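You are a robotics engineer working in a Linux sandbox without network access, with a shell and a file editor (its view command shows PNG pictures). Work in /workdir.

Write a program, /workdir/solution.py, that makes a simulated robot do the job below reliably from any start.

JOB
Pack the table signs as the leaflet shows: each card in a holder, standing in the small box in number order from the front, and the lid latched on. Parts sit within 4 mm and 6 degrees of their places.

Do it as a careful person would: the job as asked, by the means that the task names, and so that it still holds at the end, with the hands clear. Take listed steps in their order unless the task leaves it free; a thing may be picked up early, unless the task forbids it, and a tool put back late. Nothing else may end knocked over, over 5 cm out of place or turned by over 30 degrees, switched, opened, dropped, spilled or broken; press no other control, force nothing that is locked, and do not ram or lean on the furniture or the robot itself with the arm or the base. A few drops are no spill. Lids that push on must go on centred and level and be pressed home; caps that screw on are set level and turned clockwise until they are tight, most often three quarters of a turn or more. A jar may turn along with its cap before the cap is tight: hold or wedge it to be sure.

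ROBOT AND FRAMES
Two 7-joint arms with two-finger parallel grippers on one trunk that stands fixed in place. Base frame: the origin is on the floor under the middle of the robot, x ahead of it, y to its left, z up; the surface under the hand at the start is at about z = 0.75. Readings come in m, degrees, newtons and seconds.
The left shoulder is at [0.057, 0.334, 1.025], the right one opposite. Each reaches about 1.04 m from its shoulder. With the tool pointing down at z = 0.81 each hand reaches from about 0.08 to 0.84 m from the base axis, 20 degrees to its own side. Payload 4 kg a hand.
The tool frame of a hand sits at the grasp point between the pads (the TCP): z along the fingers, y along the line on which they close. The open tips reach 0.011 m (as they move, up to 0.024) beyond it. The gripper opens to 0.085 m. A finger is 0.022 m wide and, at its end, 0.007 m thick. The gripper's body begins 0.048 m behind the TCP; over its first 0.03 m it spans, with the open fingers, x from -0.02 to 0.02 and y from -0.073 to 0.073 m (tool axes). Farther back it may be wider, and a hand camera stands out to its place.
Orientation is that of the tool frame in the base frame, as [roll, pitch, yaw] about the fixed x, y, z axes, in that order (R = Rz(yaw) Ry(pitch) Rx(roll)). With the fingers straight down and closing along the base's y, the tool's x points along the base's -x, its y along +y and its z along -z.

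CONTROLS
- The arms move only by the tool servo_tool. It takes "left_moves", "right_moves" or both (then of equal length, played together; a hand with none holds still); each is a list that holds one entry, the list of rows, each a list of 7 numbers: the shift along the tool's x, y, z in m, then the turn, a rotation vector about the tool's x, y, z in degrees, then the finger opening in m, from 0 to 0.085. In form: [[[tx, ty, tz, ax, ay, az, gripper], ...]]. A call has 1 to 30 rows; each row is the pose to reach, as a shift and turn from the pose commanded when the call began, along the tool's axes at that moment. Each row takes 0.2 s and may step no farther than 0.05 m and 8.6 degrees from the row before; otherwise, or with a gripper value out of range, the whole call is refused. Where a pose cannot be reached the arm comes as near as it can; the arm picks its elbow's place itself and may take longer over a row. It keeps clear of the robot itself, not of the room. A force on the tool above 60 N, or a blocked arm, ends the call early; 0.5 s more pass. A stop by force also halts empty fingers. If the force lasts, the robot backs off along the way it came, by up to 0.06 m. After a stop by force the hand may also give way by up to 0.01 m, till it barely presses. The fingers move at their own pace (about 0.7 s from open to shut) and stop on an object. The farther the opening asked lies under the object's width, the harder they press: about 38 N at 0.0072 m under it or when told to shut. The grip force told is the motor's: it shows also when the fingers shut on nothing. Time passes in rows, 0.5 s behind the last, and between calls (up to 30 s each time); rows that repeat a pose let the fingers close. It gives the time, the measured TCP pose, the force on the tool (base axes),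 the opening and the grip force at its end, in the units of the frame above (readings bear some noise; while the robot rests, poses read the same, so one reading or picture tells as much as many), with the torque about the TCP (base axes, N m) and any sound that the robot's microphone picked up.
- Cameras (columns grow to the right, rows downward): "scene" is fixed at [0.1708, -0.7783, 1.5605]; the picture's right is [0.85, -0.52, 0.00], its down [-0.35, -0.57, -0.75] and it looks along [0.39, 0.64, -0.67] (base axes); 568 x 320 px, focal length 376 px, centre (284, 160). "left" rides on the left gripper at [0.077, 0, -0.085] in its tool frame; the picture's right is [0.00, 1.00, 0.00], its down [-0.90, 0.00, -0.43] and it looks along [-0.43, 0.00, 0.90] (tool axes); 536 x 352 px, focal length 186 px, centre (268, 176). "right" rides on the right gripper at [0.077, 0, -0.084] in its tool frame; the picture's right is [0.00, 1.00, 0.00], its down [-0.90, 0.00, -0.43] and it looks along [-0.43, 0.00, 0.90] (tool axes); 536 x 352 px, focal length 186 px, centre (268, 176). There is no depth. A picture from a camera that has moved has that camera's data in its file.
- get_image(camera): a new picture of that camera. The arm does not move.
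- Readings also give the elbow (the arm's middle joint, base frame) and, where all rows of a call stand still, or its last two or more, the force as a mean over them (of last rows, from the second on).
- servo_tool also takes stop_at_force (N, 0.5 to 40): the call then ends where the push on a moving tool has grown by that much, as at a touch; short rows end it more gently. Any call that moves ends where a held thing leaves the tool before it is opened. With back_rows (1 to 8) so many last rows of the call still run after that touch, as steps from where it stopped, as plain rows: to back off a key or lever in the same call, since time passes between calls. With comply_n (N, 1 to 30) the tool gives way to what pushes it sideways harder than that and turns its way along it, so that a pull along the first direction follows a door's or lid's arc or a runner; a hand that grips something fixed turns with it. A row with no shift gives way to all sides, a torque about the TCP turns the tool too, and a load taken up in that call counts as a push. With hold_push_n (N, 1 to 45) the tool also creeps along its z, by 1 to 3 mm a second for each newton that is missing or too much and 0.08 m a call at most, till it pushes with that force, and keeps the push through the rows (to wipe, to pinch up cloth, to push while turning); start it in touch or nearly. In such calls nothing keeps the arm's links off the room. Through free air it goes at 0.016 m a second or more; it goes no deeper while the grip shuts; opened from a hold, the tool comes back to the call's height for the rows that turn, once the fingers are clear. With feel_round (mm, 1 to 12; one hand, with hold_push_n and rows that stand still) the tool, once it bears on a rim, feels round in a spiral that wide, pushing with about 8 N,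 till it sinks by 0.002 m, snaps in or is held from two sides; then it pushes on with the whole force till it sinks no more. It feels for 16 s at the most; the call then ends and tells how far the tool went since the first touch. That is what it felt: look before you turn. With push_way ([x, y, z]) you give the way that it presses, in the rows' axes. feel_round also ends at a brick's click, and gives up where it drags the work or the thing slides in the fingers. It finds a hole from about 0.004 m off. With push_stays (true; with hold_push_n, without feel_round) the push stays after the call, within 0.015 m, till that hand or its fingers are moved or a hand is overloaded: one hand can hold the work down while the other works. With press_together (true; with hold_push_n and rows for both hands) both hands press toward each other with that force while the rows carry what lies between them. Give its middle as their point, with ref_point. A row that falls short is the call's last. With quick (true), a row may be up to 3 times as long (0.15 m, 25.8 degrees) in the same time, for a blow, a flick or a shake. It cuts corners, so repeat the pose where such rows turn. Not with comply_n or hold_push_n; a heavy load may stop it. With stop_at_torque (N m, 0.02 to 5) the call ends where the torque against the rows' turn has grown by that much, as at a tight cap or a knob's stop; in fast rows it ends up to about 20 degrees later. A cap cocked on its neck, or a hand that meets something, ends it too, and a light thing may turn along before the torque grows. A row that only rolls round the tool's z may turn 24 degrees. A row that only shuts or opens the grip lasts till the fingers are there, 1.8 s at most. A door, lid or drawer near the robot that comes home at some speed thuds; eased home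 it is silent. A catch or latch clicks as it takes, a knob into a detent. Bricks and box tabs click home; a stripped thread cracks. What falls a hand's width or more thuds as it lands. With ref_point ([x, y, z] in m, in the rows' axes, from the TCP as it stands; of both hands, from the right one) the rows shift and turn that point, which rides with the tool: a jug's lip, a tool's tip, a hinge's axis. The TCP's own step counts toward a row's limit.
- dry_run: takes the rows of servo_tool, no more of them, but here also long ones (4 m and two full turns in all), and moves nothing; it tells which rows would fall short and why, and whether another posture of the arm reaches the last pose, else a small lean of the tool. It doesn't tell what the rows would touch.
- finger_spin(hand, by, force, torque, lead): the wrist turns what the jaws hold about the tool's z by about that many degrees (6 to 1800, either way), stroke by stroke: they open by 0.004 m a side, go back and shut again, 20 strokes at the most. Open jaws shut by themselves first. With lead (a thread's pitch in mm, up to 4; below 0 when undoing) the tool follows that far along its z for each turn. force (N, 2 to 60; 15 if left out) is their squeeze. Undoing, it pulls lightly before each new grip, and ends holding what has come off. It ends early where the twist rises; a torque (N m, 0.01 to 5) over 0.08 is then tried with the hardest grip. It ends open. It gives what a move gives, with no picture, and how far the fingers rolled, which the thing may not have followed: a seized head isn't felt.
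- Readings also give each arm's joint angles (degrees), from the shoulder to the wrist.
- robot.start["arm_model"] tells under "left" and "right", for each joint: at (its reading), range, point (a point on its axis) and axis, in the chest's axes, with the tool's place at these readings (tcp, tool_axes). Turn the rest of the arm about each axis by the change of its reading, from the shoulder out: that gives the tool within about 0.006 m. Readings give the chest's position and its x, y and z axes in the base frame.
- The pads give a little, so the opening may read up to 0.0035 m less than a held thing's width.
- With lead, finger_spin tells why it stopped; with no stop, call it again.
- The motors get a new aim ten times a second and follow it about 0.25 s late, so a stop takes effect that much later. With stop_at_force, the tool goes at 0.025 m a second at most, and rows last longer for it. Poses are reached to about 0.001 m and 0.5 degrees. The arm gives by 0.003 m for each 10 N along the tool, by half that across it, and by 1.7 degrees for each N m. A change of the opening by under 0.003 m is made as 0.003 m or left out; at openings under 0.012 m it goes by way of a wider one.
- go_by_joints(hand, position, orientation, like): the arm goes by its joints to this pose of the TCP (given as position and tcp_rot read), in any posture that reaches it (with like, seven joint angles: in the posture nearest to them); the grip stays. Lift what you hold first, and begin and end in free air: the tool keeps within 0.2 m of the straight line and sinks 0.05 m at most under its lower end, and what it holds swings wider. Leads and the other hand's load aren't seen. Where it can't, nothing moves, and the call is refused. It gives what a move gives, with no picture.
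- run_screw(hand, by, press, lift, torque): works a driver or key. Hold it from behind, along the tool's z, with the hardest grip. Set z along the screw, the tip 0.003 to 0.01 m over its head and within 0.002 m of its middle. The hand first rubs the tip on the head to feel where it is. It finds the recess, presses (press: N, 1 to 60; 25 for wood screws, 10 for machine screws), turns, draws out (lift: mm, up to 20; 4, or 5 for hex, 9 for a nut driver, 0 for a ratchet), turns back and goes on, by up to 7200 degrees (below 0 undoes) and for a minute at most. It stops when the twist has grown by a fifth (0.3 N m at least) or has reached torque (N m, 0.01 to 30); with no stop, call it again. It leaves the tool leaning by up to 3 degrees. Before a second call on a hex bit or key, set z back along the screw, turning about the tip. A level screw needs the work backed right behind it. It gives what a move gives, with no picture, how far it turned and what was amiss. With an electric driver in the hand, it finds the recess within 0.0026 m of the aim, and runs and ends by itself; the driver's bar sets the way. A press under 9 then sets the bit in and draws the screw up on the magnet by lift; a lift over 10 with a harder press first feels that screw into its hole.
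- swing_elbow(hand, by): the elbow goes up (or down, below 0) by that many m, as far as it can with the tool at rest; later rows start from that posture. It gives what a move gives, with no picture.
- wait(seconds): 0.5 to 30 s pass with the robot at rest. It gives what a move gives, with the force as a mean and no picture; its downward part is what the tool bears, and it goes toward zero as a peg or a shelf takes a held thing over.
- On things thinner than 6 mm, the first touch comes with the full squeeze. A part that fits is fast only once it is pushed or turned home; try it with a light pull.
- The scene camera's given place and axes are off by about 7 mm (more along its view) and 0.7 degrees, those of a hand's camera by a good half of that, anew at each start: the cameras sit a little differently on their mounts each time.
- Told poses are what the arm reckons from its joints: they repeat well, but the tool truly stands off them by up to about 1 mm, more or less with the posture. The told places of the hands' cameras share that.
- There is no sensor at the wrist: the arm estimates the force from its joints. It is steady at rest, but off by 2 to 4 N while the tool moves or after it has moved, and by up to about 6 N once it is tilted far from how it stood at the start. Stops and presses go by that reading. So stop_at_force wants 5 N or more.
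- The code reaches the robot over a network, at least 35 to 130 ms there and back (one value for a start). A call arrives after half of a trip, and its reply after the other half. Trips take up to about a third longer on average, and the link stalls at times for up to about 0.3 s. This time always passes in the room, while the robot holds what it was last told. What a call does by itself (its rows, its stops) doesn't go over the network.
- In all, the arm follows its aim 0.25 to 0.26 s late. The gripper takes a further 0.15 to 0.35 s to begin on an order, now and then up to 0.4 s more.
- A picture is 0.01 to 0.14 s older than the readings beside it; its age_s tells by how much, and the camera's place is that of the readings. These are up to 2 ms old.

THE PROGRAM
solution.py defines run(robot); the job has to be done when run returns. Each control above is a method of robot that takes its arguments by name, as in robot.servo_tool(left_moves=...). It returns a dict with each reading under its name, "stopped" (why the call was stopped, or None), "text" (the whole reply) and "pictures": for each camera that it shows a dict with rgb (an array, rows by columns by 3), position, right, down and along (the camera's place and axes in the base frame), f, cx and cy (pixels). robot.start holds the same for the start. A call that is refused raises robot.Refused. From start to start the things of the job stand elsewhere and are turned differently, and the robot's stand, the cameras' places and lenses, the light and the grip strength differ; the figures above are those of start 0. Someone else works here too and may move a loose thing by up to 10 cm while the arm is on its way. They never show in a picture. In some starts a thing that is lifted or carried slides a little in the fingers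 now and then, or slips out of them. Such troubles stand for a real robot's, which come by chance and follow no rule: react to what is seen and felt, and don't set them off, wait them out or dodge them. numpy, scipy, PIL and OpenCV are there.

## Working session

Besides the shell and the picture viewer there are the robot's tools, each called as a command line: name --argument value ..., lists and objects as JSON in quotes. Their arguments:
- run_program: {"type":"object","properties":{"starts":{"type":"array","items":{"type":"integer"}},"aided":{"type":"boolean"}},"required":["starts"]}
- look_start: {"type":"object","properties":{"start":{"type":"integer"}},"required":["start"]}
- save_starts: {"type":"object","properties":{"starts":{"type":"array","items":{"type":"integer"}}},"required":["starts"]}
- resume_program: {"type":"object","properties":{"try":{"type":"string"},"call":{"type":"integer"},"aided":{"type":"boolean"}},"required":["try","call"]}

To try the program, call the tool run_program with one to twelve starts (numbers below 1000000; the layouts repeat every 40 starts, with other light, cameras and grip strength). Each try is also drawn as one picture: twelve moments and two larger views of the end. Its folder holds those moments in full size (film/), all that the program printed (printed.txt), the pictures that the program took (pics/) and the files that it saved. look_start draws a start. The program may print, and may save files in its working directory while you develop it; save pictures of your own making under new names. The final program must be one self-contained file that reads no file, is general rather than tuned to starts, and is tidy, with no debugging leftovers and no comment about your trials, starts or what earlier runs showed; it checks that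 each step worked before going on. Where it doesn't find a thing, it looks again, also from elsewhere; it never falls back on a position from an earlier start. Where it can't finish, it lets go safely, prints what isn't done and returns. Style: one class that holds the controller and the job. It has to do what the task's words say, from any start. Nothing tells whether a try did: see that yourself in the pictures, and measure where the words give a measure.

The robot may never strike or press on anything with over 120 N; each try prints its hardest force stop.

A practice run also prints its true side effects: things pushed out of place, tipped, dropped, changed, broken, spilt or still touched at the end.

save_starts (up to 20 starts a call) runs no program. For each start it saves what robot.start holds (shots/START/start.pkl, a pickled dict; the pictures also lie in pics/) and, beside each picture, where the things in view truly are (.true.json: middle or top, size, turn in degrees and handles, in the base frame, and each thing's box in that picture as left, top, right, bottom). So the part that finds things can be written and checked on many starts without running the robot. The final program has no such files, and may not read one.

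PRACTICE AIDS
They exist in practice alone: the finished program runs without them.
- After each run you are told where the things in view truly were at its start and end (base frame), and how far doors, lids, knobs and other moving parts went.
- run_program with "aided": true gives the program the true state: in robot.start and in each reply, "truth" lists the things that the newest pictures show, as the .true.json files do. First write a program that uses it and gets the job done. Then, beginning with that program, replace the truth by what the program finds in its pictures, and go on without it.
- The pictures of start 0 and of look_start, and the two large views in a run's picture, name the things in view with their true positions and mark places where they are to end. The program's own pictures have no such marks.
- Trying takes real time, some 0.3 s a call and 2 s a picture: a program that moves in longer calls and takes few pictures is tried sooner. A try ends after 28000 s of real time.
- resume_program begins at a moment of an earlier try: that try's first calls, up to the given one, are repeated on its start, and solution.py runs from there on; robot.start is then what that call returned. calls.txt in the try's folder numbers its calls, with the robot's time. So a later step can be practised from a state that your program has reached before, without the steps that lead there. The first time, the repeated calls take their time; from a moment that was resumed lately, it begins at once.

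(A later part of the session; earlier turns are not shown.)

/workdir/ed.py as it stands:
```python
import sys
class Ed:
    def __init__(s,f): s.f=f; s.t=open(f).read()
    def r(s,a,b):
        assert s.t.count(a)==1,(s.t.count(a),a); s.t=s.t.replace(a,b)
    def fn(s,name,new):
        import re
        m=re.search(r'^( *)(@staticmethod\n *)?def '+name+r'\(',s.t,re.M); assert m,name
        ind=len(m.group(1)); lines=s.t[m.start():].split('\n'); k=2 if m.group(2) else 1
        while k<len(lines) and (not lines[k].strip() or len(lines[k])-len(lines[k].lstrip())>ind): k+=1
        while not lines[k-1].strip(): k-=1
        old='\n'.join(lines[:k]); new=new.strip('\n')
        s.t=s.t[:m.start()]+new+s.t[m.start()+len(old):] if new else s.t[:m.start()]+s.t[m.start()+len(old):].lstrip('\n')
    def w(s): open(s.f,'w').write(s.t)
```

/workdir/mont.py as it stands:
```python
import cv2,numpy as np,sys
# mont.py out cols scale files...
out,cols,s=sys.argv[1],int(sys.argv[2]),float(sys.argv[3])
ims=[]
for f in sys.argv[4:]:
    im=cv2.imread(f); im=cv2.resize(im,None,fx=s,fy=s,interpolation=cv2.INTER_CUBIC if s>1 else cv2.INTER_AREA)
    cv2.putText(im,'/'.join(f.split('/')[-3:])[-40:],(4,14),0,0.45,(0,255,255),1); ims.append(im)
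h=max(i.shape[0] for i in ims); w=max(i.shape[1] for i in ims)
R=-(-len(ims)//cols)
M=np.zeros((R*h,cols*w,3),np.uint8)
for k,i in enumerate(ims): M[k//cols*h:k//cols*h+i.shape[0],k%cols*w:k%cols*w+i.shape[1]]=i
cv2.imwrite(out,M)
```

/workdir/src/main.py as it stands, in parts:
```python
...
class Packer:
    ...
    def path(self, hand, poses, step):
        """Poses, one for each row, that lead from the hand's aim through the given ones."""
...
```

```bash
cd /workdir; python mont.py v/a.png 3 1 runs/111_start181/v_00[1-4]_*.png runs/111_start181/v_029_*.png runs/111_start181/v_033_*.png; sed -n 232,400p src/main.py
```

```text
def outline(camera, corners, shape, zoom=1):
    """The picture's mask of the convex body whose corners are given for positive x and mirrored."""
    seen = (np.r_[corners, np.multiply(corners, (-1, 1, 1))] - camera[:3, 3]) @ camera[:3, :3]
    pixels = (CENTRE + FOCAL * seen[:, :2] / seen[:, 2:] + 0.5) * zoom - 0.5
    return cv2.fillConvexPoly(np.zeros(shape, np.uint8), cv2.convexHull(np.rint(pixels).astype(np.int32)), 1)


def finger_mask(mount, gap, shape):
    """1 where the camera sees past the fingers."""
    half = gap / 2
    tip = TIP - 13 * (half / 42.5) ** 2.7
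    knuckle = [(11, half, tip - 38), (8, half + 23, tip - 42)]
    parts = ([(11, half, tip), (11, half + 8, tip), (8, half + 15, tip - 14)] + knuckle,
             [(12, 62 + 0.3 * half, tip - 80.5 + 0.6 * half), (17, 8 + 0.35 * half, -56)] + knuckle,
             [(11, 0, -47), (11, 40, -47), (22, 40, -70), (22, 0, -70)])
    hidden = sum(outline(mount, np.multiply(part, (1, side, 1)), shape) for part in parts for side in (1, -1))
    return cv2.erode(np.float32(hidden == 0), np.ones((7, 7), np.uint8), borderValue=0)


def view_of(rgb, camera, clear):
    return SimpleNamespace(rgb=rgb.astype(np.float32), camera=camera, clear=clear, slopes={})


def shade(view, kind):
    """The picture as one channel in which pale plastic, anything bright or one card's colour is light."""
    light = np.log(view.rgb + 15)
    if kind == "pale":
        return light[..., 2]
    if kind == "bright":
        return light.max(2)
    lit = light[light[..., 1] > np.median(light[..., 1])]
    r, g, b = (light - np.median(lit - lit[:, 1:2], axis=0)).transpose(2, 0, 1)
    excess = {"red": r - np.maximum(g, b), "yellow": np.minimum(r, g) - b,
              "green": 2 * (g - np.maximum(r, b)), "blue": 1.5 * (b - np.maximum(r, g))}[kind]
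    return 0.25 * np.maximum(excess, 0)


def without(view, model, poses):
    """The view with the edges of things that are known already masked out."""
    clear = view.clear.copy()
    for pose in poses:
        point, along, _ = placed(model, inv(view.camera) @ pose)[..., :3].transpose(1, 0, 2)
        ends = point[:, None] + (along / norm(along, axis=1, keepdims=True))[:, None] * ((-6,), (6,))
        pixels = CENTRE + FOCAL * ends[..., :2] / np.maximum(ends[..., 2:], 1)
        cv2.polylines(clear, np.rint(pixels).astype(np.int32), False, 0, 3)
    return view_of(view.rgb, view.camera, clear)


def slopes(view, kind, blur):
    """The gradient over its local strength, and as a third channel where it counts."""
    if (kind, blur) not in view.slopes:
        gy, gx = np.gradient(cv2.GaussianBlur(shade(view, kind), (0, 0), blur))
        strength = 1.5 * np.sqrt(cv2.GaussianBlur(gx * gx + gy * gy, (0, 0), 2 * blur + 1) + (0.012 / blur) ** 2)
        view.slopes[kind, blur] = np.dstack([gx / strength, gy / strength, np.ones_like(gx)]) * view.clear[..., None]
    return view.slopes[kind, blur]


def responses(view, model, poses, kind, blur):
    """For each pose and probe: how well the picture shows that edge, and how far it could."""
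    relative = (inv(view.camera) @ poses)[:, :3].astype(np.float32).transpose(1, 0, 2)
    point, along, normal = (relative @ model[:, k].T for k in range(3))
    depth = np.maximum(point[2], 1)
    side = np.clip(10 * (point * normal).sum(0) / norm(point, axis=0), -1, 1)
    across = point[1] * along[2] - point[2] * along[1], point[2] * along[0] - point[0] * along[2]
    slope = cv2.remap(slopes(view, kind, blur), FOCAL * point[0] / depth + CENTRE[0],
                      FOCAL * point[1] / depth + CENTRE[1], cv2.INTER_LINEAR)
    found = (slope[..., 0] * across[0] + slope[..., 1] * across[1]) * side / (np.hypot(*across) + 1e-6)
    return found, slope[..., 2] * np.abs(side)


def score(views, model, poses, kind, blur):
    parts = np.array_split(poses, len(poses) // 1000 + 1)
    return np.concatenate([sum(responses(view, model, part, kind, blur)[0].mean(1) for view in views)
                           for part in parts])


def match(views, model, pose, kind="pale"):
    """The quality of a fit, from 0 to about 1."""
    found, visible = np.sum([responses(view, model, pose[None], kind, 0.8) for view in views], axis=(0, 2, 3))
    return found / max(visible, 0.2 * len(model))


def first(entry):
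    return entry[0]


def best(fits):
    return max(fits, key=lambda fit: fit[1])


def refine(views, model, pose, spread, kind="pale", samples=1500, rounds=12, prior=0.002):
    """The best fit within plus or minus spread (shifts and turns) of pose, and its quality."""
    steps = random.uniform(-1, 1, (samples, 6))
    steps[0] = 0
    for k in range(rounds):
        marks = score(views, model, pose @ nudges(steps * spread), kind, 1.6 if k < 2 else 0.8)
        kept = steps[np.argsort(prior * (steps ** 2).sum(1) - marks)[:max(40 - 3 * k, 20)]]
        a, b, c = kept[random.integers(len(kept), size=(3, 250))]
        bred = a + (b - c) * random.random((250, 1)) + random.normal(size=a.shape) * 0.15 * 0.7 ** k
        steps = np.r_[kept, np.clip(bred, -1, 1)]
    pose = pose @ nudges(steps[:1] * spread)[0]
    return pose, match(views, model, pose, kind)


def sift(views, model, middle, steps, kind, count):
    """Of very many steps from middle, the few distinct poses that fit best."""
    mixed = random.permutation(model)
    for probes, keep in ((20, 25000), (60, 3000), (len(model), 3000)):
        parts = np.array_split(steps, len(steps) // 20000 + 1)
        marks = np.concatenate([score(views, mixed[:probes], middle @ nudges(part), kind, 1.6) for part in parts])
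        steps = steps[np.argsort(-marks)[:keep]]
    poses = []
    while len(steps) and len(poses) < count:
        poses.append(middle @ nudges(steps[:1])[0])
        steps = steps[norm((steps - steps[0])[:, :3], axis=1) > 20]
    return poses


def search(views, model, middle, span, turns, kind="pale", count=3):
    """Fits from all over a level rectangle (half sizes span), turned by up to turns degrees."""
    grid = np.meshgrid(np.arange(-span[0], span[0], 6), np.arange(-span[1], span[1], 6), np.arange(-turns, turns, 5))
    x, y, yaw = (axis.ravel() for axis in grid)
    poses = sift(views, model, middle, np.c_[x, y, np.zeros((len(x), 3)), yaw], kind, count)
    return [refine(views, model, pose, (9, 9, 0, 0, 0, 6), kind, samples=500) for pose in poses]


def search_askew(views, model, middle, span, turns, heading=0, kind="pale"):
    """Fits of a thing that is turned about all three axes, with its middle and its lowest point within span."""
    points = model[:, 0, :3]
    corners = points[ConvexHull(points, qhull_options="QJ").vertices]
    steps = np.empty((1000000, 6), np.float32)
    for part in np.split(steps, 50):
        spread = random.uniform(-1, 1, part.shape) * np.r_[span, turns]
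        rotation = Rotation.from_euler("xyz", spread[:, 3:] + (0, 0, heading), degrees=True)
        part[:, :2] = spread[:, :2] - rotation.apply(corners.mean(0))[:, :2]
        part[:, 2] = spread[:, 2] - (rotation.as_matrix()[:, 2] @ corners.T).min(1)
        part[:, 3:] = rotation.as_rotvec(degrees=True)
    poses = sift(views, model, middle, steps, kind, 6)
    poses = [refine(views, model, pose, (25, 7, 7, 12, 6, 6), kind)[0] for pose in poses]
    return [refine(views, model, pose, (8, 4, 8, 6, 5, 3), kind, rounds=20) for pose in poses]


def locate(views, model, guess, least, name, kind="pale", fine=(3, 3, 4, 0, 0, 1.5)):
    """The pose of a thing that should stand about at guess."""
    rough, _ = refine(views, model, guess, (25, 25, 0, 0, 0, 8), kind, samples=4000)
    pose, quality = refine(views, model, rough, fine, kind)
    require(quality > least, f"the {name} is not where it was seen")
    return pose


def calibrate(rgb):
    """Where a hand's camera truly sits in the tool frame, from its picture of the open fingers."""
    nominal = shift(76.8, 0, -84.6) @ turn("xyz", (-25.5, 0, 90))
    views = [view_of(rgb, nominal, np.ones(rgb.shape[:2], np.float32))]
    rough, _ = refine(views, FINGERS, np.eye(4), (13, 13, 13, 0, 0, 0), samples=20000, rounds=4)
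    fingers, _ = refine(views, FINGERS, rough, (2, 2, 2, 1.2, 1.2, 1.2), rounds=18, prior=0.01)
    return inv(fingers) @ nominal


def latch_angle(view, box, hand):
    """How far the black latch on that hand's side stands open, by its silhouette."""
    bright = view.rgb.max(2)
    dark = cv2.resize(np.clip(2.2 - 4 * bright / np.percentile(bright, 75), -1, 1), None, fx=3, fy=3)
    hinge = box @ turn("z", 90 - 90 * SIDE[hand]) @ shift(0, 107.5, 74)

    def darkness(angle):
        return dark[outline(inv(hinge @ turn("x", -angle)) @ view.camera, LATCH_CORNERS, dark.shape, 3) > 0].sum()

    return max(range(-6, 168, 2), key=darkness)
```

View /workdir/v/a.png

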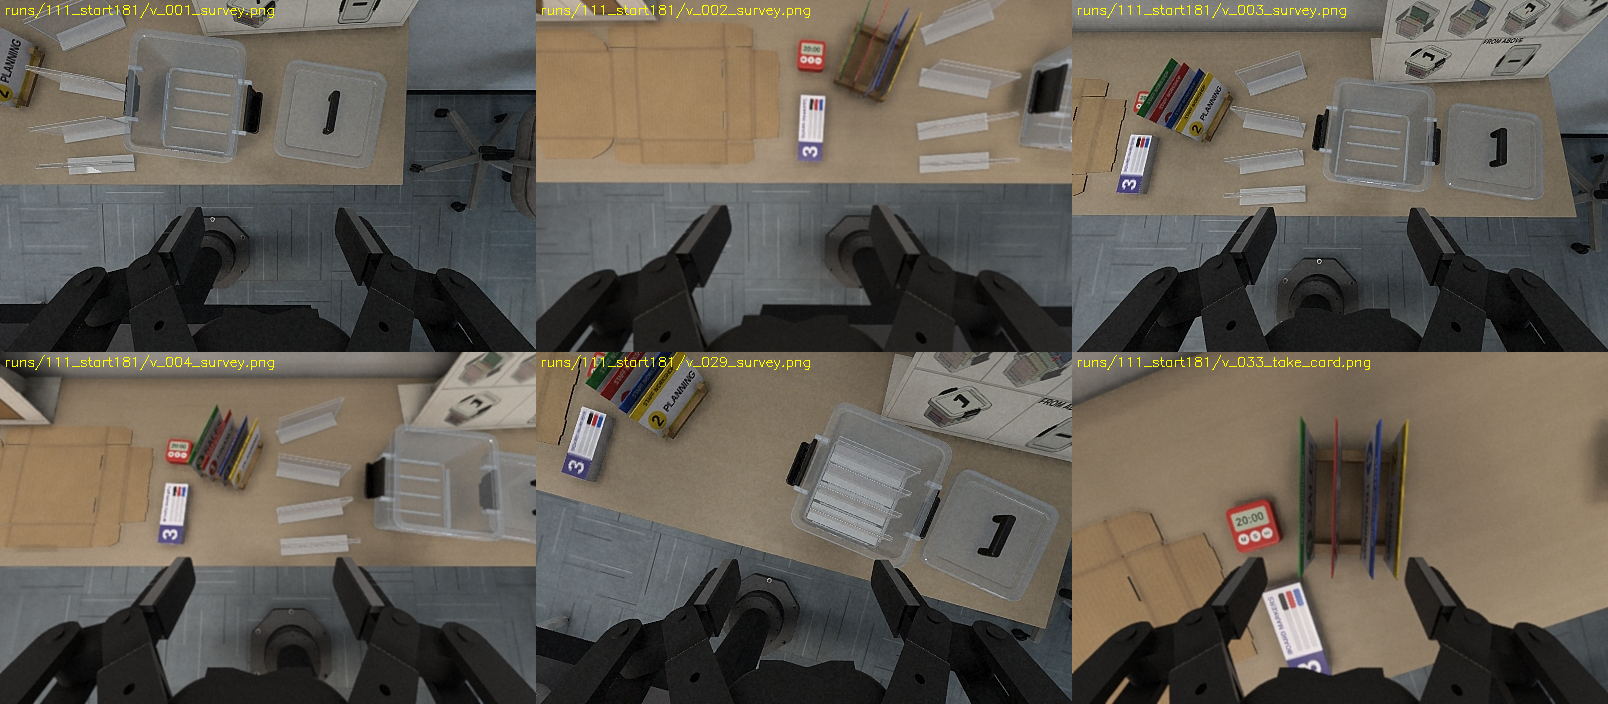

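```bash
cd /workdir; cat > /tmp/e1.py <<'EOF'
import sys; sys.path.insert(0,'/workdir')
from ed import Ed
e=Ed('/workdir/src/main.py')
e.r("            if quality > 0.27:\n                self.cards[colour] = card","            if quality > (0.27 if self.overview else 0.15):  # at first all cards are in the rack\n                self.cards[colour] = card")
e.r("        if guess is None or self.attempt:\n","        if self.attempt:\n")
e.w()
EOF
python /tmp/e1.py; for r in 183 190; do grep -B9 -A6 "insert_card \[" runs/111_start$r/log.txt | grep -v "card_seated\|take_card\|?  " | cut -c1-150; echo; done; grep "HOLDER" runs/111_start190/log.txt | tail -n 8 | cut -c1-150
```

```text
    shut left 1.6 call 187
 53 measure_card  CARD_FACE green  q 0.86 step [ 0.5  2.8 -2.1 -0.  -0.1  0. ] err [ 2.   1.6 -2.5] yaw -0.2 tilt 0
 54 insert_card   BOX       pale   q 0.73 step [-0.2  0.1  0.9  0.   0.   0. ] err [-1.6 -1.5  0.9] yaw -0.3 tilt 0
 55 insert_card   BOX       pale   q 0.83 step [0.1 0.1 0.5 0.  0.  0. ] err [-0.7 -0.6  0.5] yaw -0.5 tilt 0
    call 197 t 354.4 insert_card [] stopped in row 8 (left hand): the force on the tool changed by as much as was asked; 
 56 measure_card  CARD_FACE green  q 0.88 step [-0.1  2.3 -1.7  0.  -0.1 -0. ] err [ 1.9  1.5 -2.6] yaw 0.3 tilt 2
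 57 insert_card   BOX       pale   q 0.72 step [-0.5  0.2  1.3  0.   0.   0.2] err [-1.3 -0.5  1.3] yaw -0.3 tilt 0
 58 insert_card   BOX       pale   q 0.84 step [ 0.1  0.1  0.4  0.   0.  -0. ] err [-0.5 -0.4  0.4] yaw -0.5 tilt 0

    shut left 1.5 call 172
 47 measure_card  CARD_FACE yellow q 0.88 step [ 0.  -0.5  0.5 -0.   0.  -0. ] err [ 0.3  0.9 -1.5] yaw -0.1 tilt 0
 48 insert_card   BOX       pale   q 0.75 step [-0.   0.1  0.3  0.   0.  -0. ] err [0.2 1.4 0.3] yaw -0.1 tilt 0
 49 insert_card   BOX       pale   q 0.75 step [-0.   0.1  0.3  0.   0.   0. ] err [0.4 0.8 0.3] yaw -0.2 tilt 0
    call 182 t 327.5 insert_card [] stopped in row 9 (left hand): the force on the tool changed by as much as was asked; 
 50 measure_card  CARD_FACE yellow q 0.85 step [-0.1 -0.4  0.3  0.   0.   0. ] err [ 1.1  0.4 -1.2] yaw 0.1 tilt 7
 51 insert_card   BOX       pale   q 0.73 step [-0.2  0.4  0.8  0.   0.   0.1] err [0.2 1.3 0.8] yaw -0.0 tilt 0
 52 insert_card   BOX       pale   q 0.78 step [-0.2  0.2  0.5  0.   0.   0. ] err [0.1 1.2 0.5] yaw -0.1 tilt 0
--
    shut left 1.5 call 230
 64 measure_card  CARD_FACE blue   q 0.81 step [-0.   0.4 -0.3  0.   0.1  0. ] err [ 0.5  1.3 -1.9] yaw 0.1 tilt 0
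 65 insert_card   BOX       pale   q 0.69 step [-0.2 -0.2 -0.4  0.   0.   0.1] err [-0.2  1.  -0.4] yaw 0.2 tilt 0
 66 insert_card   BOX       pale   q 0.74 step [-0.1 -0.2 -0.5  0.   0.   0. ] err [ 0.4  1.1 -0.5] yaw -0.2 tilt 0
    call 240 t 433.0 insert_card [] stopped in row 9 (left hand): the force on the tool changed by as much as was asked; 
 67 measure_card  CARD_FACE blue   q 0.81 step [-0.1  0.4 -0.3  0.  -0.  -0. ] err [ 1.   1.2 -0.9] yaw -0.1 tilt 7
 68 insert_card   BOX       pale   q 0.73 step [-0.2 -0.1 -0.4  0.   0.  -0. ] err [-0.1  0.9 -0.4] yaw 0.2 tilt 0
 69 insert_card   BOX       pale   q 0.74 step [-0.1 -0.2 -0.5  0.   0.  -0. ] err [ 0.3  0.4 -0.5] yaw -0.3 tilt 0

 32 bay_filled    HOLDER    pale   q 0.50 step [1.2 0.2 0.  0.  0.  0.3] err [-0.5  0.8  0.4] yaw 0.1 tilt 0
 33 lift_holder   HOLDER    pale   q 0.82 step [ 0.  0.  0.  0.  0. -0.] err [-1.4 -0.   0. ] yaw -0.4 tilt 0
 34 lift_holder   HOLDER    pale   q 0.80 step [-0.3 -0.4  0.   0.   0.  -0.1] err [-1.7 -0.4  0. ] yaw -0.5 tilt 0
 35 enter_bay     HOLDER    pale   q 0.45 step [-0.1  0.3  1.5 -0.   0.8 -0. ] err [-1.1  1.   1. ] yaw -0.1 tilt 0
 37 bay_filled    HOLDER    pale   q 0.46 step [ 2. -1.  0.  0.  0.  0.] err [-0.3  0.1  0.3] yaw -0.2 tilt 0
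 37 bay_filled    HOLDER    pale   q 0.35 step [ 2.1 -0.6  0.   0.   0.  -0.3] err [ 0.2 -0.4  0.3] yaw -0.4 tilt 0
 37 bay_filled    HOLDER    pale   q 0.37 step [ 1.2 -0.8  0.   0.   0.   0.4] err [-1.1  0.5  0.3] yaw 0.3 tilt 0
 37 bay_filled    HOLDER    pale   q 0.46 step [1.2 0.1 0.  0.  0.  0.5] err [-0.7  0.6  0.3] yaw 0.4 tilt 0
```

```bash
cd /workdir; for f in runs/0[7-9]*/printed.txt runs/1*/printed.txt; do n=$(grep -c "met the edge" $f); [ $n -gt 0 ] && echo $f $(grep "met the edge" $f | awk '{print $2}'); done; ls -d runs/0[7-9]* runs/1* | wc -l; sed -n 166,230p src/main.py
```

```text
runs/073_start120/printed.txt yellow yellow blue
runs/090_start150/printed.txt yellow
runs/111_start183/printed.txt green
runs/111_start190/printed.txt yellow blue
116


def edges(*lines, mirror="", spacing=15.0):
    """A model: probes (point, direction, normal) along lines given as start, end and the way to the lighter side."""
    probes = []
    for line in lines:
        start, end, light = np.reshape(line, (3, 3)).astype(float)
        count = 3 + int(norm(end - start) / spacing)
        probes += [(start + (end - start) * (k + 0.5) / count, end - start, light) for k in range(count)]
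    probes = np.array(probes)
    for axis in mirror:
        probes = np.r_[probes, probes * [-1 if name == axis else 1 for name in "xyz"]]
    normals = np.cross(probes[:, 1], probes[:, 2])
    probes[:, 2] = normals / norm(normals, axis=1, keepdims=True)
    return np.dstack([probes, np.tile((1, 0, 0), (len(probes), 1))]).astype(np.float32)


def placed(model, pose):
    return model @ pose.T.astype(np.float32)


FINGERS = edges(
    (9.8, -46.5, 8.7, 9.6, -43.3, 9.0, 1, 0, 0), (6.6, -42.7, 10.8, -5.3, -42.7, 10.9, 0, 1, 0),
    (-10.9, -42.6, -0.1, -11.0, -42.7, -22.9, 0, 1, 0), (6.7, -56.0, -22.7, 6.7, -55.9, -1.5, 1, -1, 0),
    (6.8, -66.2, -33.0, 6.7, -61.0, -31.1, 1, 0, 1), (12.0, -71.3, -59.5, 11.6, -74.2, -39.0, 1, -1, 0),
    (-12.0, -61.9, -41.7, -11.9, -60.7, -50.7, -1, 1, 0), (17.0, -33.9, -62.2, 16.8, -40.3, -54.7, 0, -1, -1),
    (16.4, -31.8, -46.4, 16.6, -21.7, -58.2, 0, 1, 1), (9.7, -14.1, -48.3, 9.7, -7.5, -48.4, 0, 0, 1),
    (9.7, -5.8, -49.0, 9.7, -1.7, -50.1, 0, 0, 1), mirror="y", spacing=4)
BOX = edges(
    (104.5, 0, 93, 104.5, 78, 93, -1, 0, 0), (48, 98.3, 93, 84, 98.3, 93, 0, -1, 0),
    (102.5, 87, 93, 93.5, 96.3, 93, -1, -1, 0), (91, 0, 93, 91, 74, 93, 1, 0, 0), (0, 85, 93, 80, 85, 93, 0, 1, 0),
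    (41, 90, 79, 41, 108, 79, 1, 0, 0), (48, 90, 79, 48, 108, 79, -1, 0, 0),
    (0, 79.5, 14, 63, 79.5, 14, 0, -1, 0), mirror="xy")
RIBS = edges(*((x, 0, z, x, 70, z, 1, 0, 0) for x, z in ((0, 14), (41, 14), (82, 14), (82, 4))), mirror="xy", spacing=9)
HANDLE = edges(
    (0, 7.8, 32, 36, 7.8, 32, 0, 1, 0), (41, 0, 35.5, 41, 4, 35.5, 1, 0, 0), (41, 0, 9.5, 41, 4, 9.5, 1, 0, 0),
    mirror="xy")
LID = np.r_[HANDLE, edges(
    (102.3, 42, 14, 102.3, 86, 14, -1, 0, 0), (0, 109.3, 12.5, 80, 109.3, 12.5, 0, -1, 0),
    (99.5, 97, 13, 90, 106.5, 13, -1, -1, 0), mirror="xy")]
SEAT = shift(z=81) @ turn("z", 90)  # the lid in the box's frame
SHUT_BOX = placed(LID, SEAT)
LID_TRIM = shift(0.45, 0.45)  # the right hand's camera tells the lid's seat this much short
HOLDER_OUTLINE = edges(
    (0, 18.3, 4, 73, 18.3, 4, 0, -1, 0), (74, 0, 4.5, 74, 17, 4.5, -1, 0, 0), (0, 4.5, 62, 73, 4.5, 62, 0, -1, 0),
    (74.3, 0, 10, 74.3, 0, 58, -1, 0, 0), (74.5, 0, 62, 74.5, 3.5, 62, -1, 0, 0), mirror="xy")
HOLDER = np.r_[HOLDER_OUTLINE, edges((0, 2.5, 62, 73, 2.5, 62, 0, 1, 0), mirror="xy")]
HOLDER_SIDE = edges(
    (0, 0, 63.5, 73, 0, 63.5, 0, 0, -1), (74.8, 3, 8, 74.8, 3, 60, -1, 0, 0), (0, 18, -0.8, 73, 18, -0.8, 0, 0, 1),
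    (0, 18, 5.2, 73, 18, 5.2, 0, 0, -1), (74.5, 4, 2.5, 74.5, 17, 2.5, -1, 0, 0), mirror="x")
TOPPLED = shift(0, 30, 18.6) @ turn("x", 104)  # a holder on its side, in a level frame
TIPPED = shift(y=-18) @ turn("x", 30) @ shift(y=18)  # a holder on the edge of its foot, from where it rights itself
CARD_HEADER = edges(
    (0, 0, 70.3, 69, 0, 70.3, 0, 0, -1), (0, 0, 56, 69, 0, 56, 0, 0, 1), (70, 0, 57, 70, 0, 69, -1, 0, 0), mirror="x")
CARD_TOP = np.r_[CARD_HEADER, edges(
    (0, 1.1, 70, 69, 1.1, 70, 0, -1, 0), (70, 0, 70, 70, 0.5, 70, -1, 0, 0), mirror="xy")]
CARD_FACE = np.r_[CARD_HEADER, edges(
    (0, 0, 4.7, 69, 0, 4.7, 0, 0, -1), (0, 0, -0.2, 69, 0, -0.2, 0, 0, 1), (70, 0, 1, 70, 0, 4, -1, 0, 0), mirror="x")]
LYING = shift(35, 0, 1) @ turn("z", -90) @ turn("x", 90)  # a card in a level frame whose x runs from header to foot
CARD_FLAT = placed(CARD_FACE, LYING)
EDGE = edges((0, 0, 0, 0, 300, 0, 1, 0, 0), mirror="y", spacing=8)
LATCH_CORNERS = np.array([(38.5, -3, -1.5), (38.5, 2.5, -1.5), (37.5, -13, 29), (39, -1.5, 31), (21, 13, 23)])

random = np.random.default_rng(0)
```

```bash
cd /workdir; ls; wc -l src/main.py; awk 'length>120' src/main.py | wc -l; sed -n 1,330p src/main.py
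```

```text
dev
ed.py
lay.py
lay2.py
mk.sh
mont.py
p
pics
rot.py
rs.py
runs
shots
sn.py
solution.py
src
start0
up.py
v
1382 src/main.py
0
"""Packs the four table signs into the small box in number order and latches the lid on.

Lengths are in millimetres, angles in degrees, and poses are 4 x 4 matrices in the base frame. A thing's frame lies
in the middle of its foot, z up. Things are found by fitting models of their edges to the hand cameras' pictures.
"""
from contextlib import suppress
from functools import partial
from itertools import cycle, product, takewhile
from types import SimpleNamespace

import cv2
import numpy as np
from numpy.linalg import inv, norm
from scipy.spatial import ConvexHull
from scipy.spatial.transform import Rotation

SIDE = {"left": 1, "right": -1}
OTHER = {"left": "right", "right": "left"}
TABLE = 750.0
CLEAR = 925.0  # a hand travels with its TCP at least this high
OPEN = 85.0
TIP = 24.0  # how far the shut fingers reach beyond the TCP
REACH = (303.0, 722.0)  # from the shoulder to the wrist
POSTURE = (0, 8, 0, 92, 0, 55, 0)  # the joint angles from which an arm works
FOCAL, CENTRE = 186.2, (267.5, 175.5)
ATTEMPTS = 10

BAYS = {"red": -61.5, "yellow": -20.5, "green": 20.5, "blue": 61.5}  # cards 1 to 4, from the front of the box
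CARD_GRIPS = (  # for a fallen card: cost, then height, lean and place along it of the fingertips
    (0, 48, 25, -45), (8, 48, 0, -55), (10, 56, 20, -50), (15, 56, 0, -55), (25, 63, 0, -55), (20, 30, 40, -60),
    (20, 18, 50, -60), (20, 18, 65, -58), (20, 54, 45, -54), (30, 52, 70, -54), (30, 50, 90, -54), (30, 35, 90, -54))
VIEWPOINTS = (  # place, heading and lean of the left hand; the right one mirrors them
    ((505, 350, 1060, 0, 22), (505, 130, 1060, 0, 35)), ((570, 330, 1050, -20, 30), (540, 130, 1020, -15, 25)),
    ((500, 400, 1045, -60, 35), (520, 170, 1020, -40, 35)))


# Geometry


def shift(x=0.0, y=0.0, z=0.0):
    pose = np.eye(4)
    pose[:3, 3] = x, y, z
    return pose


def turn(axes, degrees):
    pose = np.eye(4)
    pose[:3, :3] = Rotation.from_euler(axes, degrees, degrees=True).as_matrix()
    return pose


def nudges(steps):
    """Poses for rows of a shift and a rotation vector."""
    steps = np.array(steps, float)
    poses = np.tile(np.eye(4), (len(steps), 1, 1))
    poses[:, :3, 3] = steps[:, :3]
    poses[:, :3, :3] = Rotation.from_rotvec(steps[:, 3:], degrees=True).as_matrix()
    return poses


def offset(pose, reference):
    """The shift and rotation vector that lead from reference to pose."""
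    step = inv(reference) @ pose
    return np.r_[step[:3, 3], Rotation.from_matrix(step[:3, :3]).as_rotvec(degrees=True)]


def apart(pose, other):
    return norm((pose - other)[:3, 3])


def yaw_of(pose):
    return np.degrees(np.arctan2(pose[1, 0], pose[0, 0]))


def level(pose, z):
    return shift(*pose[:2, 3], z) @ turn("z", yaw_of(pose))


def facing(pose, heading):
    """Of the two frames that fit a thing with two like ends, the one whose x is nearer to heading."""
    return pose if np.cos(np.radians(yaw_of(pose) - heading)) >= 0 else pose @ turn("z", 180)


def tool(heading=0.0, lean=0.0):
    """The tool pointing down with its camera toward heading, the fingers leaning that way."""
    return turn("ZY", (heading, -lean)) @ turn("x", 180)


def pinch(height, lean, along=0.0):
    """The tool, in a thing's frame, with the shut fingertips at this height on the thing's xz plane."""
    return shift(along, 0, height) @ tool(0, lean) @ shift(z=-TIP)


def attitude(pose):
    """A tool pose as place, tilt and heading: blending these never winds the wrist the wrong way round."""
    rotation = Rotation.from_matrix(pose[:3, :3] * (1, -1, -1))
    heading = 2 * np.degrees(np.arctan2(*rotation.as_quat(canonical=True)[2:]))
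    tilt = (Rotation.from_euler("z", -heading, degrees=True) * rotation).as_rotvec(degrees=True)
    return np.r_[pose[:3, 3], tilt[:2], heading]


def from_attitude(values):
    return shift(*values[:3]) @ turn("z", values[5]) @ nudges([(0, 0, 0, *values[3:5], 0)])[0] @ tool()


def reckon(arm, joints):
    """Where the tool stands at these joint angles."""
    pose = shift(z=1025)
    for at, point, axis, angle in zip(arm["at"], np.multiply(arm["point"], 1000), arm["axis"], joints):
        pose = pose @ shift(*point) @ nudges([(0, 0, 0, *np.multiply(axis, angle - at))])[0] @ shift(*-point)
    end = shift(*np.multiply(arm["tcp"], 1000))
    end[:3, :3] = np.transpose(arm["tool_axes"])
    return pose @ end


def stretch(hand, pose):
    """The way from the shoulder to the wrist."""
    return (pose @ (0, 0, -309.5, 1))[:3] - (60, 330 * SIDE[hand], 1025)


def reaches(hand, *poses):
    return all(REACH[0] <= norm(stretch(hand, pose)) <= REACH[1] for pose in poses)


def strain(hand, pose):
    """How awkward a pose of the tool is for the arm."""
    *_, sideways, forward, heading = attitude(pose)
    x, y, _ = stretch(hand, pose)
    across = np.degrees(np.arctan2(-SIDE[hand] * y, x))
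    outward = 110 if np.hypot(sideways, forward) < 45 else 20
    if not (reaches(hand, pose) and across < 69 and -150 < SIDE[hand] * heading < outward
            and pose[0, 2] > -0.6 and pose[2, 2] < -0.3):
        return np.inf
    return 0.5 * np.hypot(sideways, forward + 10) + 0.1 * abs(heading + 45 * SIDE[hand]) + max(0, across - 55)


def within_reach(hand, pose):
    """The nearest pose at the same height that the hand reaches."""
    x, y, z = stretch(hand, pose)
    scale = np.sqrt(np.clip(x * x + y * y + z * z, REACH[0] ** 2, REACH[1] ** 2) - z * z) / np.hypot(x, y) - 1
    return shift(x * scale, y * scale) @ pose


def gripper_balls(opening):
    """Balls (middle, radius) that cover the gripper, its camera and the wrist."""
    half = opening / 2
    finger = [(x, half + y, z, radius) for x in (-5, 5) for y, z, radius in ((4, 19, 6), (7, 8, 8), (10, -6, 10))]
    balls = np.array(finger + [(0, 20 + half, -27, 16), (0, 36 + 0.7 * half, -45, 18), (0, 50 + 0.4 * half, -62, 18),
                               (-42, 0, -95, 23), (85, 0, -100, 24), (58, 30, -152, 26), (0, 0, -120, 42),
                               (0, 0, -180, 42), (0, 0, -240, 45), (0, 0, -310, 55)])
    return np.r_[balls, balls * (1, -1, 1, 1)]


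def clearance(balls, blocks, *poses):
    """The least room between blocks (frame, half sizes) and balls that ride through these poses."""
    frames, sizes = map(np.array, zip(*blocks))
    relative = inv(frames) @ np.array(poses)[:, None]
    beyond = np.abs(relative[..., :3, :3] @ balls[:, :3].T + relative[..., :3, 3:]) - sizes[..., None]
    return (norm(np.maximum(beyond, 0), axis=-2) + np.minimum(beyond.max(-2), 0) - balls[:, 3]).min()


HOLDER_BALLS = np.array([(x, 0, z, radius) for x in range(-60, 61, 15) for z, radius in ((5, 20), (50, 14))])


# Vision


def edges(*lines, mirror="", spacing=15.0):
    """A model: probes (point, direction, normal) along lines given as start, end and the way to the lighter side."""
    probes = []
    for line in lines:
        start, end, light = np.reshape(line, (3, 3)).astype(float)
        count = 3 + int(norm(end - start) / spacing)
        probes += [(start + (end - start) * (k + 0.5) / count, end - start, light) for k in range(count)]
    probes = np.array(probes)
    for axis in mirror:
        probes = np.r_[probes, probes * [-1 if name == axis else 1 for name in "xyz"]]
    normals = np.cross(probes[:, 1], probes[:, 2])
    probes[:, 2] = normals / norm(normals, axis=1, keepdims=True)
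    return np.dstack([probes, np.tile((1, 0, 0), (len(probes), 1))]).astype(np.float32)


def placed(model, pose):
    return model @ pose.T.astype(np.float32)


FINGERS = edges(
    (9.8, -46.5, 8.7, 9.6, -43.3, 9.0, 1, 0, 0), (6.6, -42.7, 10.8, -5.3, -42.7, 10.9, 0, 1, 0),
    (-10.9, -42.6, -0.1, -11.0, -42.7, -22.9, 0, 1, 0), (6.7, -56.0, -22.7, 6.7, -55.9, -1.5, 1, -1, 0),
    (6.8, -66.2, -33.0, 6.7, -61.0, -31.1, 1, 0, 1), (12.0, -71.3, -59.5, 11.6, -74.2, -39.0, 1, -1, 0),
    (-12.0, -61.9, -41.7, -11.9, -60.7, -50.7, -1, 1, 0), (17.0, -33.9, -62.2, 16.8, -40.3, -54.7, 0, -1, -1),
    (16.4, -31.8, -46.4, 16.6, -21.7, -58.2, 0, 1, 1), (9.7, -14.1, -48.3, 9.7, -7.5, -48.4, 0, 0, 1),
    (9.7, -5.8, -49.0, 9.7, -1.7, -50.1, 0, 0, 1), mirror="y", spacing=4)
BOX = edges(
    (104.5, 0, 93, 104.5, 78, 93, -1, 0, 0), (48, 98.3, 93, 84, 98.3, 93, 0, -1, 0),
    (102.5, 87, 93, 93.5, 96.3, 93, -1, -1, 0), (91, 0, 93, 91, 74, 93, 1, 0, 0), (0, 85, 93, 80, 85, 93, 0, 1, 0),
    (41, 90, 79, 41, 108, 79, 1, 0, 0), (48, 90, 79, 48, 108, 79, -1, 0, 0),
    (0, 79.5, 14, 63, 79.5, 14, 0, -1, 0), mirror="xy")
RIBS = edges(*((x, 0, z, x, 70, z, 1, 0, 0) for x, z in ((0, 14), (41, 14), (82, 14), (82, 4))), mirror="xy", spacing=9)
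HANDLE = edges(
    (0, 7.8, 32, 36, 7.8, 32, 0, 1, 0), (41, 0, 35.5, 41, 4, 35.5, 1, 0, 0), (41, 0, 9.5, 41, 4, 9.5, 1, 0, 0),
    mirror="xy")
LID = np.r_[HANDLE, edges(
    (102.3, 42, 14, 102.3, 86, 14, -1, 0, 0), (0, 109.3, 12.5, 80, 109.3, 12.5, 0, -1, 0),
    (99.5, 97, 13, 90, 106.5, 13, -1, -1, 0), mirror="xy")]
SEAT = shift(z=81) @ turn("z", 90)  # the lid in the box's frame
SHUT_BOX = placed(LID, SEAT)
LID_TRIM = shift(0.45, 0.45)  # the right hand's camera tells the lid's seat this much short
HOLDER_OUTLINE = edges(
    (0, 18.3, 4, 73, 18.3, 4, 0, -1, 0), (74, 0, 4.5, 74, 17, 4.5, -1, 0, 0), (0, 4.5, 62, 73, 4.5, 62, 0, -1, 0),
    (74.3, 0, 10, 74.3, 0, 58, -1, 0, 0), (74.5, 0, 62, 74.5, 3.5, 62, -1, 0, 0), mirror="xy")
HOLDER = np.r_[HOLDER_OUTLINE, edges((0, 2.5, 62, 73, 2.5, 62, 0, 1, 0), mirror="xy")]
HOLDER_SIDE = edges(
    (0, 0, 63.5, 73, 0, 63.5, 0, 0, -1), (74.8, 3, 8, 74.8, 3, 60, -1, 0, 0), (0, 18, -0.8, 73, 18, -0.8, 0, 0, 1),
    (0, 18, 5.2, 73, 18, 5.2, 0, 0, -1), (74.5, 4, 2.5, 74.5, 17, 2.5, -1, 0, 0), mirror="x")
TOPPLED = shift(0, 30, 18.6) @ turn("x", 104)  # a holder on its side, in a level frame
TIPPED = shift(y=-18) @ turn("x", 30) @ shift(y=18)  # a holder on the edge of its foot, from where it rights itself
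CARD_HEADER = edges(
    (0, 0, 70.3, 69, 0, 70.3, 0, 0, -1), (0, 0, 56, 69, 0, 56, 0, 0, 1), (70, 0, 57, 70, 0, 69, -1, 0, 0), mirror="x")
CARD_TOP = np.r_[CARD_HEADER, edges(
    (0, 1.1, 70, 69, 1.1, 70, 0, -1, 0), (70, 0, 70, 70, 0.5, 70, -1, 0, 0), mirror="xy")]
CARD_FACE = np.r_[CARD_HEADER, edges(
    (0, 0, 4.7, 69, 0, 4.7, 0, 0, -1), (0, 0, -0.2, 69, 0, -0.2, 0, 0, 1), (70, 0, 1, 70, 0, 4, -1, 0, 0), mirror="x")]
LYING = shift(35, 0, 1) @ turn("z", -90) @ turn("x", 90)  # a card in a level frame whose x runs from header to foot
CARD_FLAT = placed(CARD_FACE, LYING)
EDGE = edges((0, 0, 0, 0, 300, 0, 1, 0, 0), mirror="y", spacing=8)
LATCH_CORNERS = np.array([(38.5, -3, -1.5), (38.5, 2.5, -1.5), (37.5, -13, 29), (39, -1.5, 31), (21, 13, 23)])

random = np.random.default_rng(0)


def outline(camera, corners, shape, zoom=1):
    """The picture's mask of the convex body whose corners are given for positive x and mirrored."""
    seen = (np.r_[corners, np.multiply(corners, (-1, 1, 1))] - camera[:3, 3]) @ camera[:3, :3]
    pixels = (CENTRE + FOCAL * seen[:, :2] / seen[:, 2:] + 0.5) * zoom - 0.5
    return cv2.fillConvexPoly(np.zeros(shape, np.uint8), cv2.convexHull(np.rint(pixels).astype(np.int32)), 1)


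def finger_mask(mount, gap, shape):
    """1 where the camera sees past the fingers."""
    half = gap / 2
    tip = TIP - 13 * (half / 42.5) ** 2.7
    knuckle = [(11, half, tip - 38), (8, half + 23, tip - 42)]
    parts = ([(11, half, tip), (11, half + 8, tip), (8, half + 15, tip - 14)] + knuckle,
             [(12, 62 + 0.3 * half, tip - 80.5 + 0.6 * half), (17, 8 + 0.35 * half, -56)] + knuckle,
             [(11, 0, -47), (11, 40, -47), (22, 40, -70), (22, 0, -70)])
    hidden = sum(outline(mount, np.multiply(part, (1, side, 1)), shape) for part in parts for side in (1, -1))
    return cv2.erode(np.float32(hidden == 0), np.ones((7, 7), np.uint8), borderValue=0)


def view_of(rgb, camera, clear):
    return SimpleNamespace(rgb=rgb.astype(np.float32), camera=camera, clear=clear, slopes={})


def shade(view, kind):
    """The picture as one channel in which pale plastic, anything bright or one card's colour is light."""
    light = np.log(view.rgb + 15)
    if kind == "pale":
        return light[..., 2]
    if kind == "bright":
        return light.max(2)
    lit = light[light[..., 1] > np.median(light[..., 1])]
    r, g, b = (light - np.median(lit - lit[:, 1:2], axis=0)).transpose(2, 0, 1)
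    excess = {"red": r - np.maximum(g, b), "yellow": np.minimum(r, g) - b,
              "green": 2 * (g - np.maximum(r, b)), "blue": 1.5 * (b - np.maximum(r, g))}[kind]
    return 0.25 * np.maximum(excess, 0)


def without(view, model, poses):
    """The view with the edges of things that are known already masked out."""
    clear = view.clear.copy()
    for pose in poses:
        point, along, _ = placed(model, inv(view.camera) @ pose)[..., :3].transpose(1, 0, 2)
        ends = point[:, None] + (along / norm(along, axis=1, keepdims=True))[:, None] * ((-6,), (6,))
        pixels = CENTRE + FOCAL * ends[..., :2] / np.maximum(ends[..., 2:], 1)
        cv2.polylines(clear, np.rint(pixels).astype(np.int32), False, 0, 3)
    return view_of(view.rgb, view.camera, clear)


def slopes(view, kind, blur):
    """The gradient over its local strength, and as a third channel where it counts."""
    if (kind, blur) not in view.slopes:
        gy, gx = np.gradient(cv2.GaussianBlur(shade(view, kind), (0, 0), blur))
        strength = 1.5 * np.sqrt(cv2.GaussianBlur(gx * gx + gy * gy, (0, 0), 2 * blur + 1) + (0.012 / blur) ** 2)
        view.slopes[kind, blur] = np.dstack([gx / strength, gy / strength, np.ones_like(gx)]) * view.clear[..., None]
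    return view.slopes[kind, blur]


def responses(view, model, poses, kind, blur):
    """For each pose and probe: how well the picture shows that edge, and how far it could."""
    relative = (inv(view.camera) @ poses)[:, :3].astype(np.float32).transpose(1, 0, 2)
    point, along, normal = (relative @ model[:, k].T for k in range(3))
    depth = np.maximum(point[2], 1)
    side = np.clip(10 * (point * normal).sum(0) / norm(point, axis=0), -1, 1)
    across = point[1] * along[2] - point[2] * along[1], point[2] * along[0] - point[0] * along[2]
    slope = cv2.remap(slopes(view, kind, blur), FOCAL * point[0] / depth + CENTRE[0],
                      FOCAL * point[1] / depth + CENTRE[1], cv2.INTER_LINEAR)
    found = (slope[..., 0] * across[0] + slope[..., 1] * across[1]) * side / (np.hypot(*across) + 1e-6)
    return found, slope[..., 2] * np.abs(side)


def score(views, model, poses, kind, blur):
    parts = np.array_split(poses, len(poses) // 1000 + 1)
    return np.concatenate([sum(responses(view, model, part, kind, blur)[0].mean(1) for view in views)
                           for part in parts])


def match(views, model, pose, kind="pale"):
    """The quality of a fit, from 0 to about 1."""
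    found, visible = np.sum([responses(view, model, pose[None], kind, 0.8) for view in views], axis=(0, 2, 3))
    return found / max(visible, 0.2 * len(model))


def first(entry):
    return entry[0]


def best(fits):
    return max(fits, key=lambda fit: fit[1])


def refine(views, model, pose, spread, kind="pale", samples=1500, rounds=12, prior=0.002):
    """The best fit within plus or minus spread (shifts and turns) of pose, and its quality."""
    steps = random.uniform(-1, 1, (samples, 6))
    steps[0] = 0
    for k in range(rounds):
        marks = score(views, model, pose @ nudges(steps * spread), kind, 1.6 if k < 2 else 0.8)
        kept = steps[np.argsort(prior * (steps ** 2).sum(1) - marks)[:max(40 - 3 * k, 20)]]
        a, b, c = kept[random.integers(len(kept), size=(3, 250))]
        bred = a + (b - c) * random.random((250, 1)) + random.normal(size=a.shape) * 0.15 * 0.7 ** k
```

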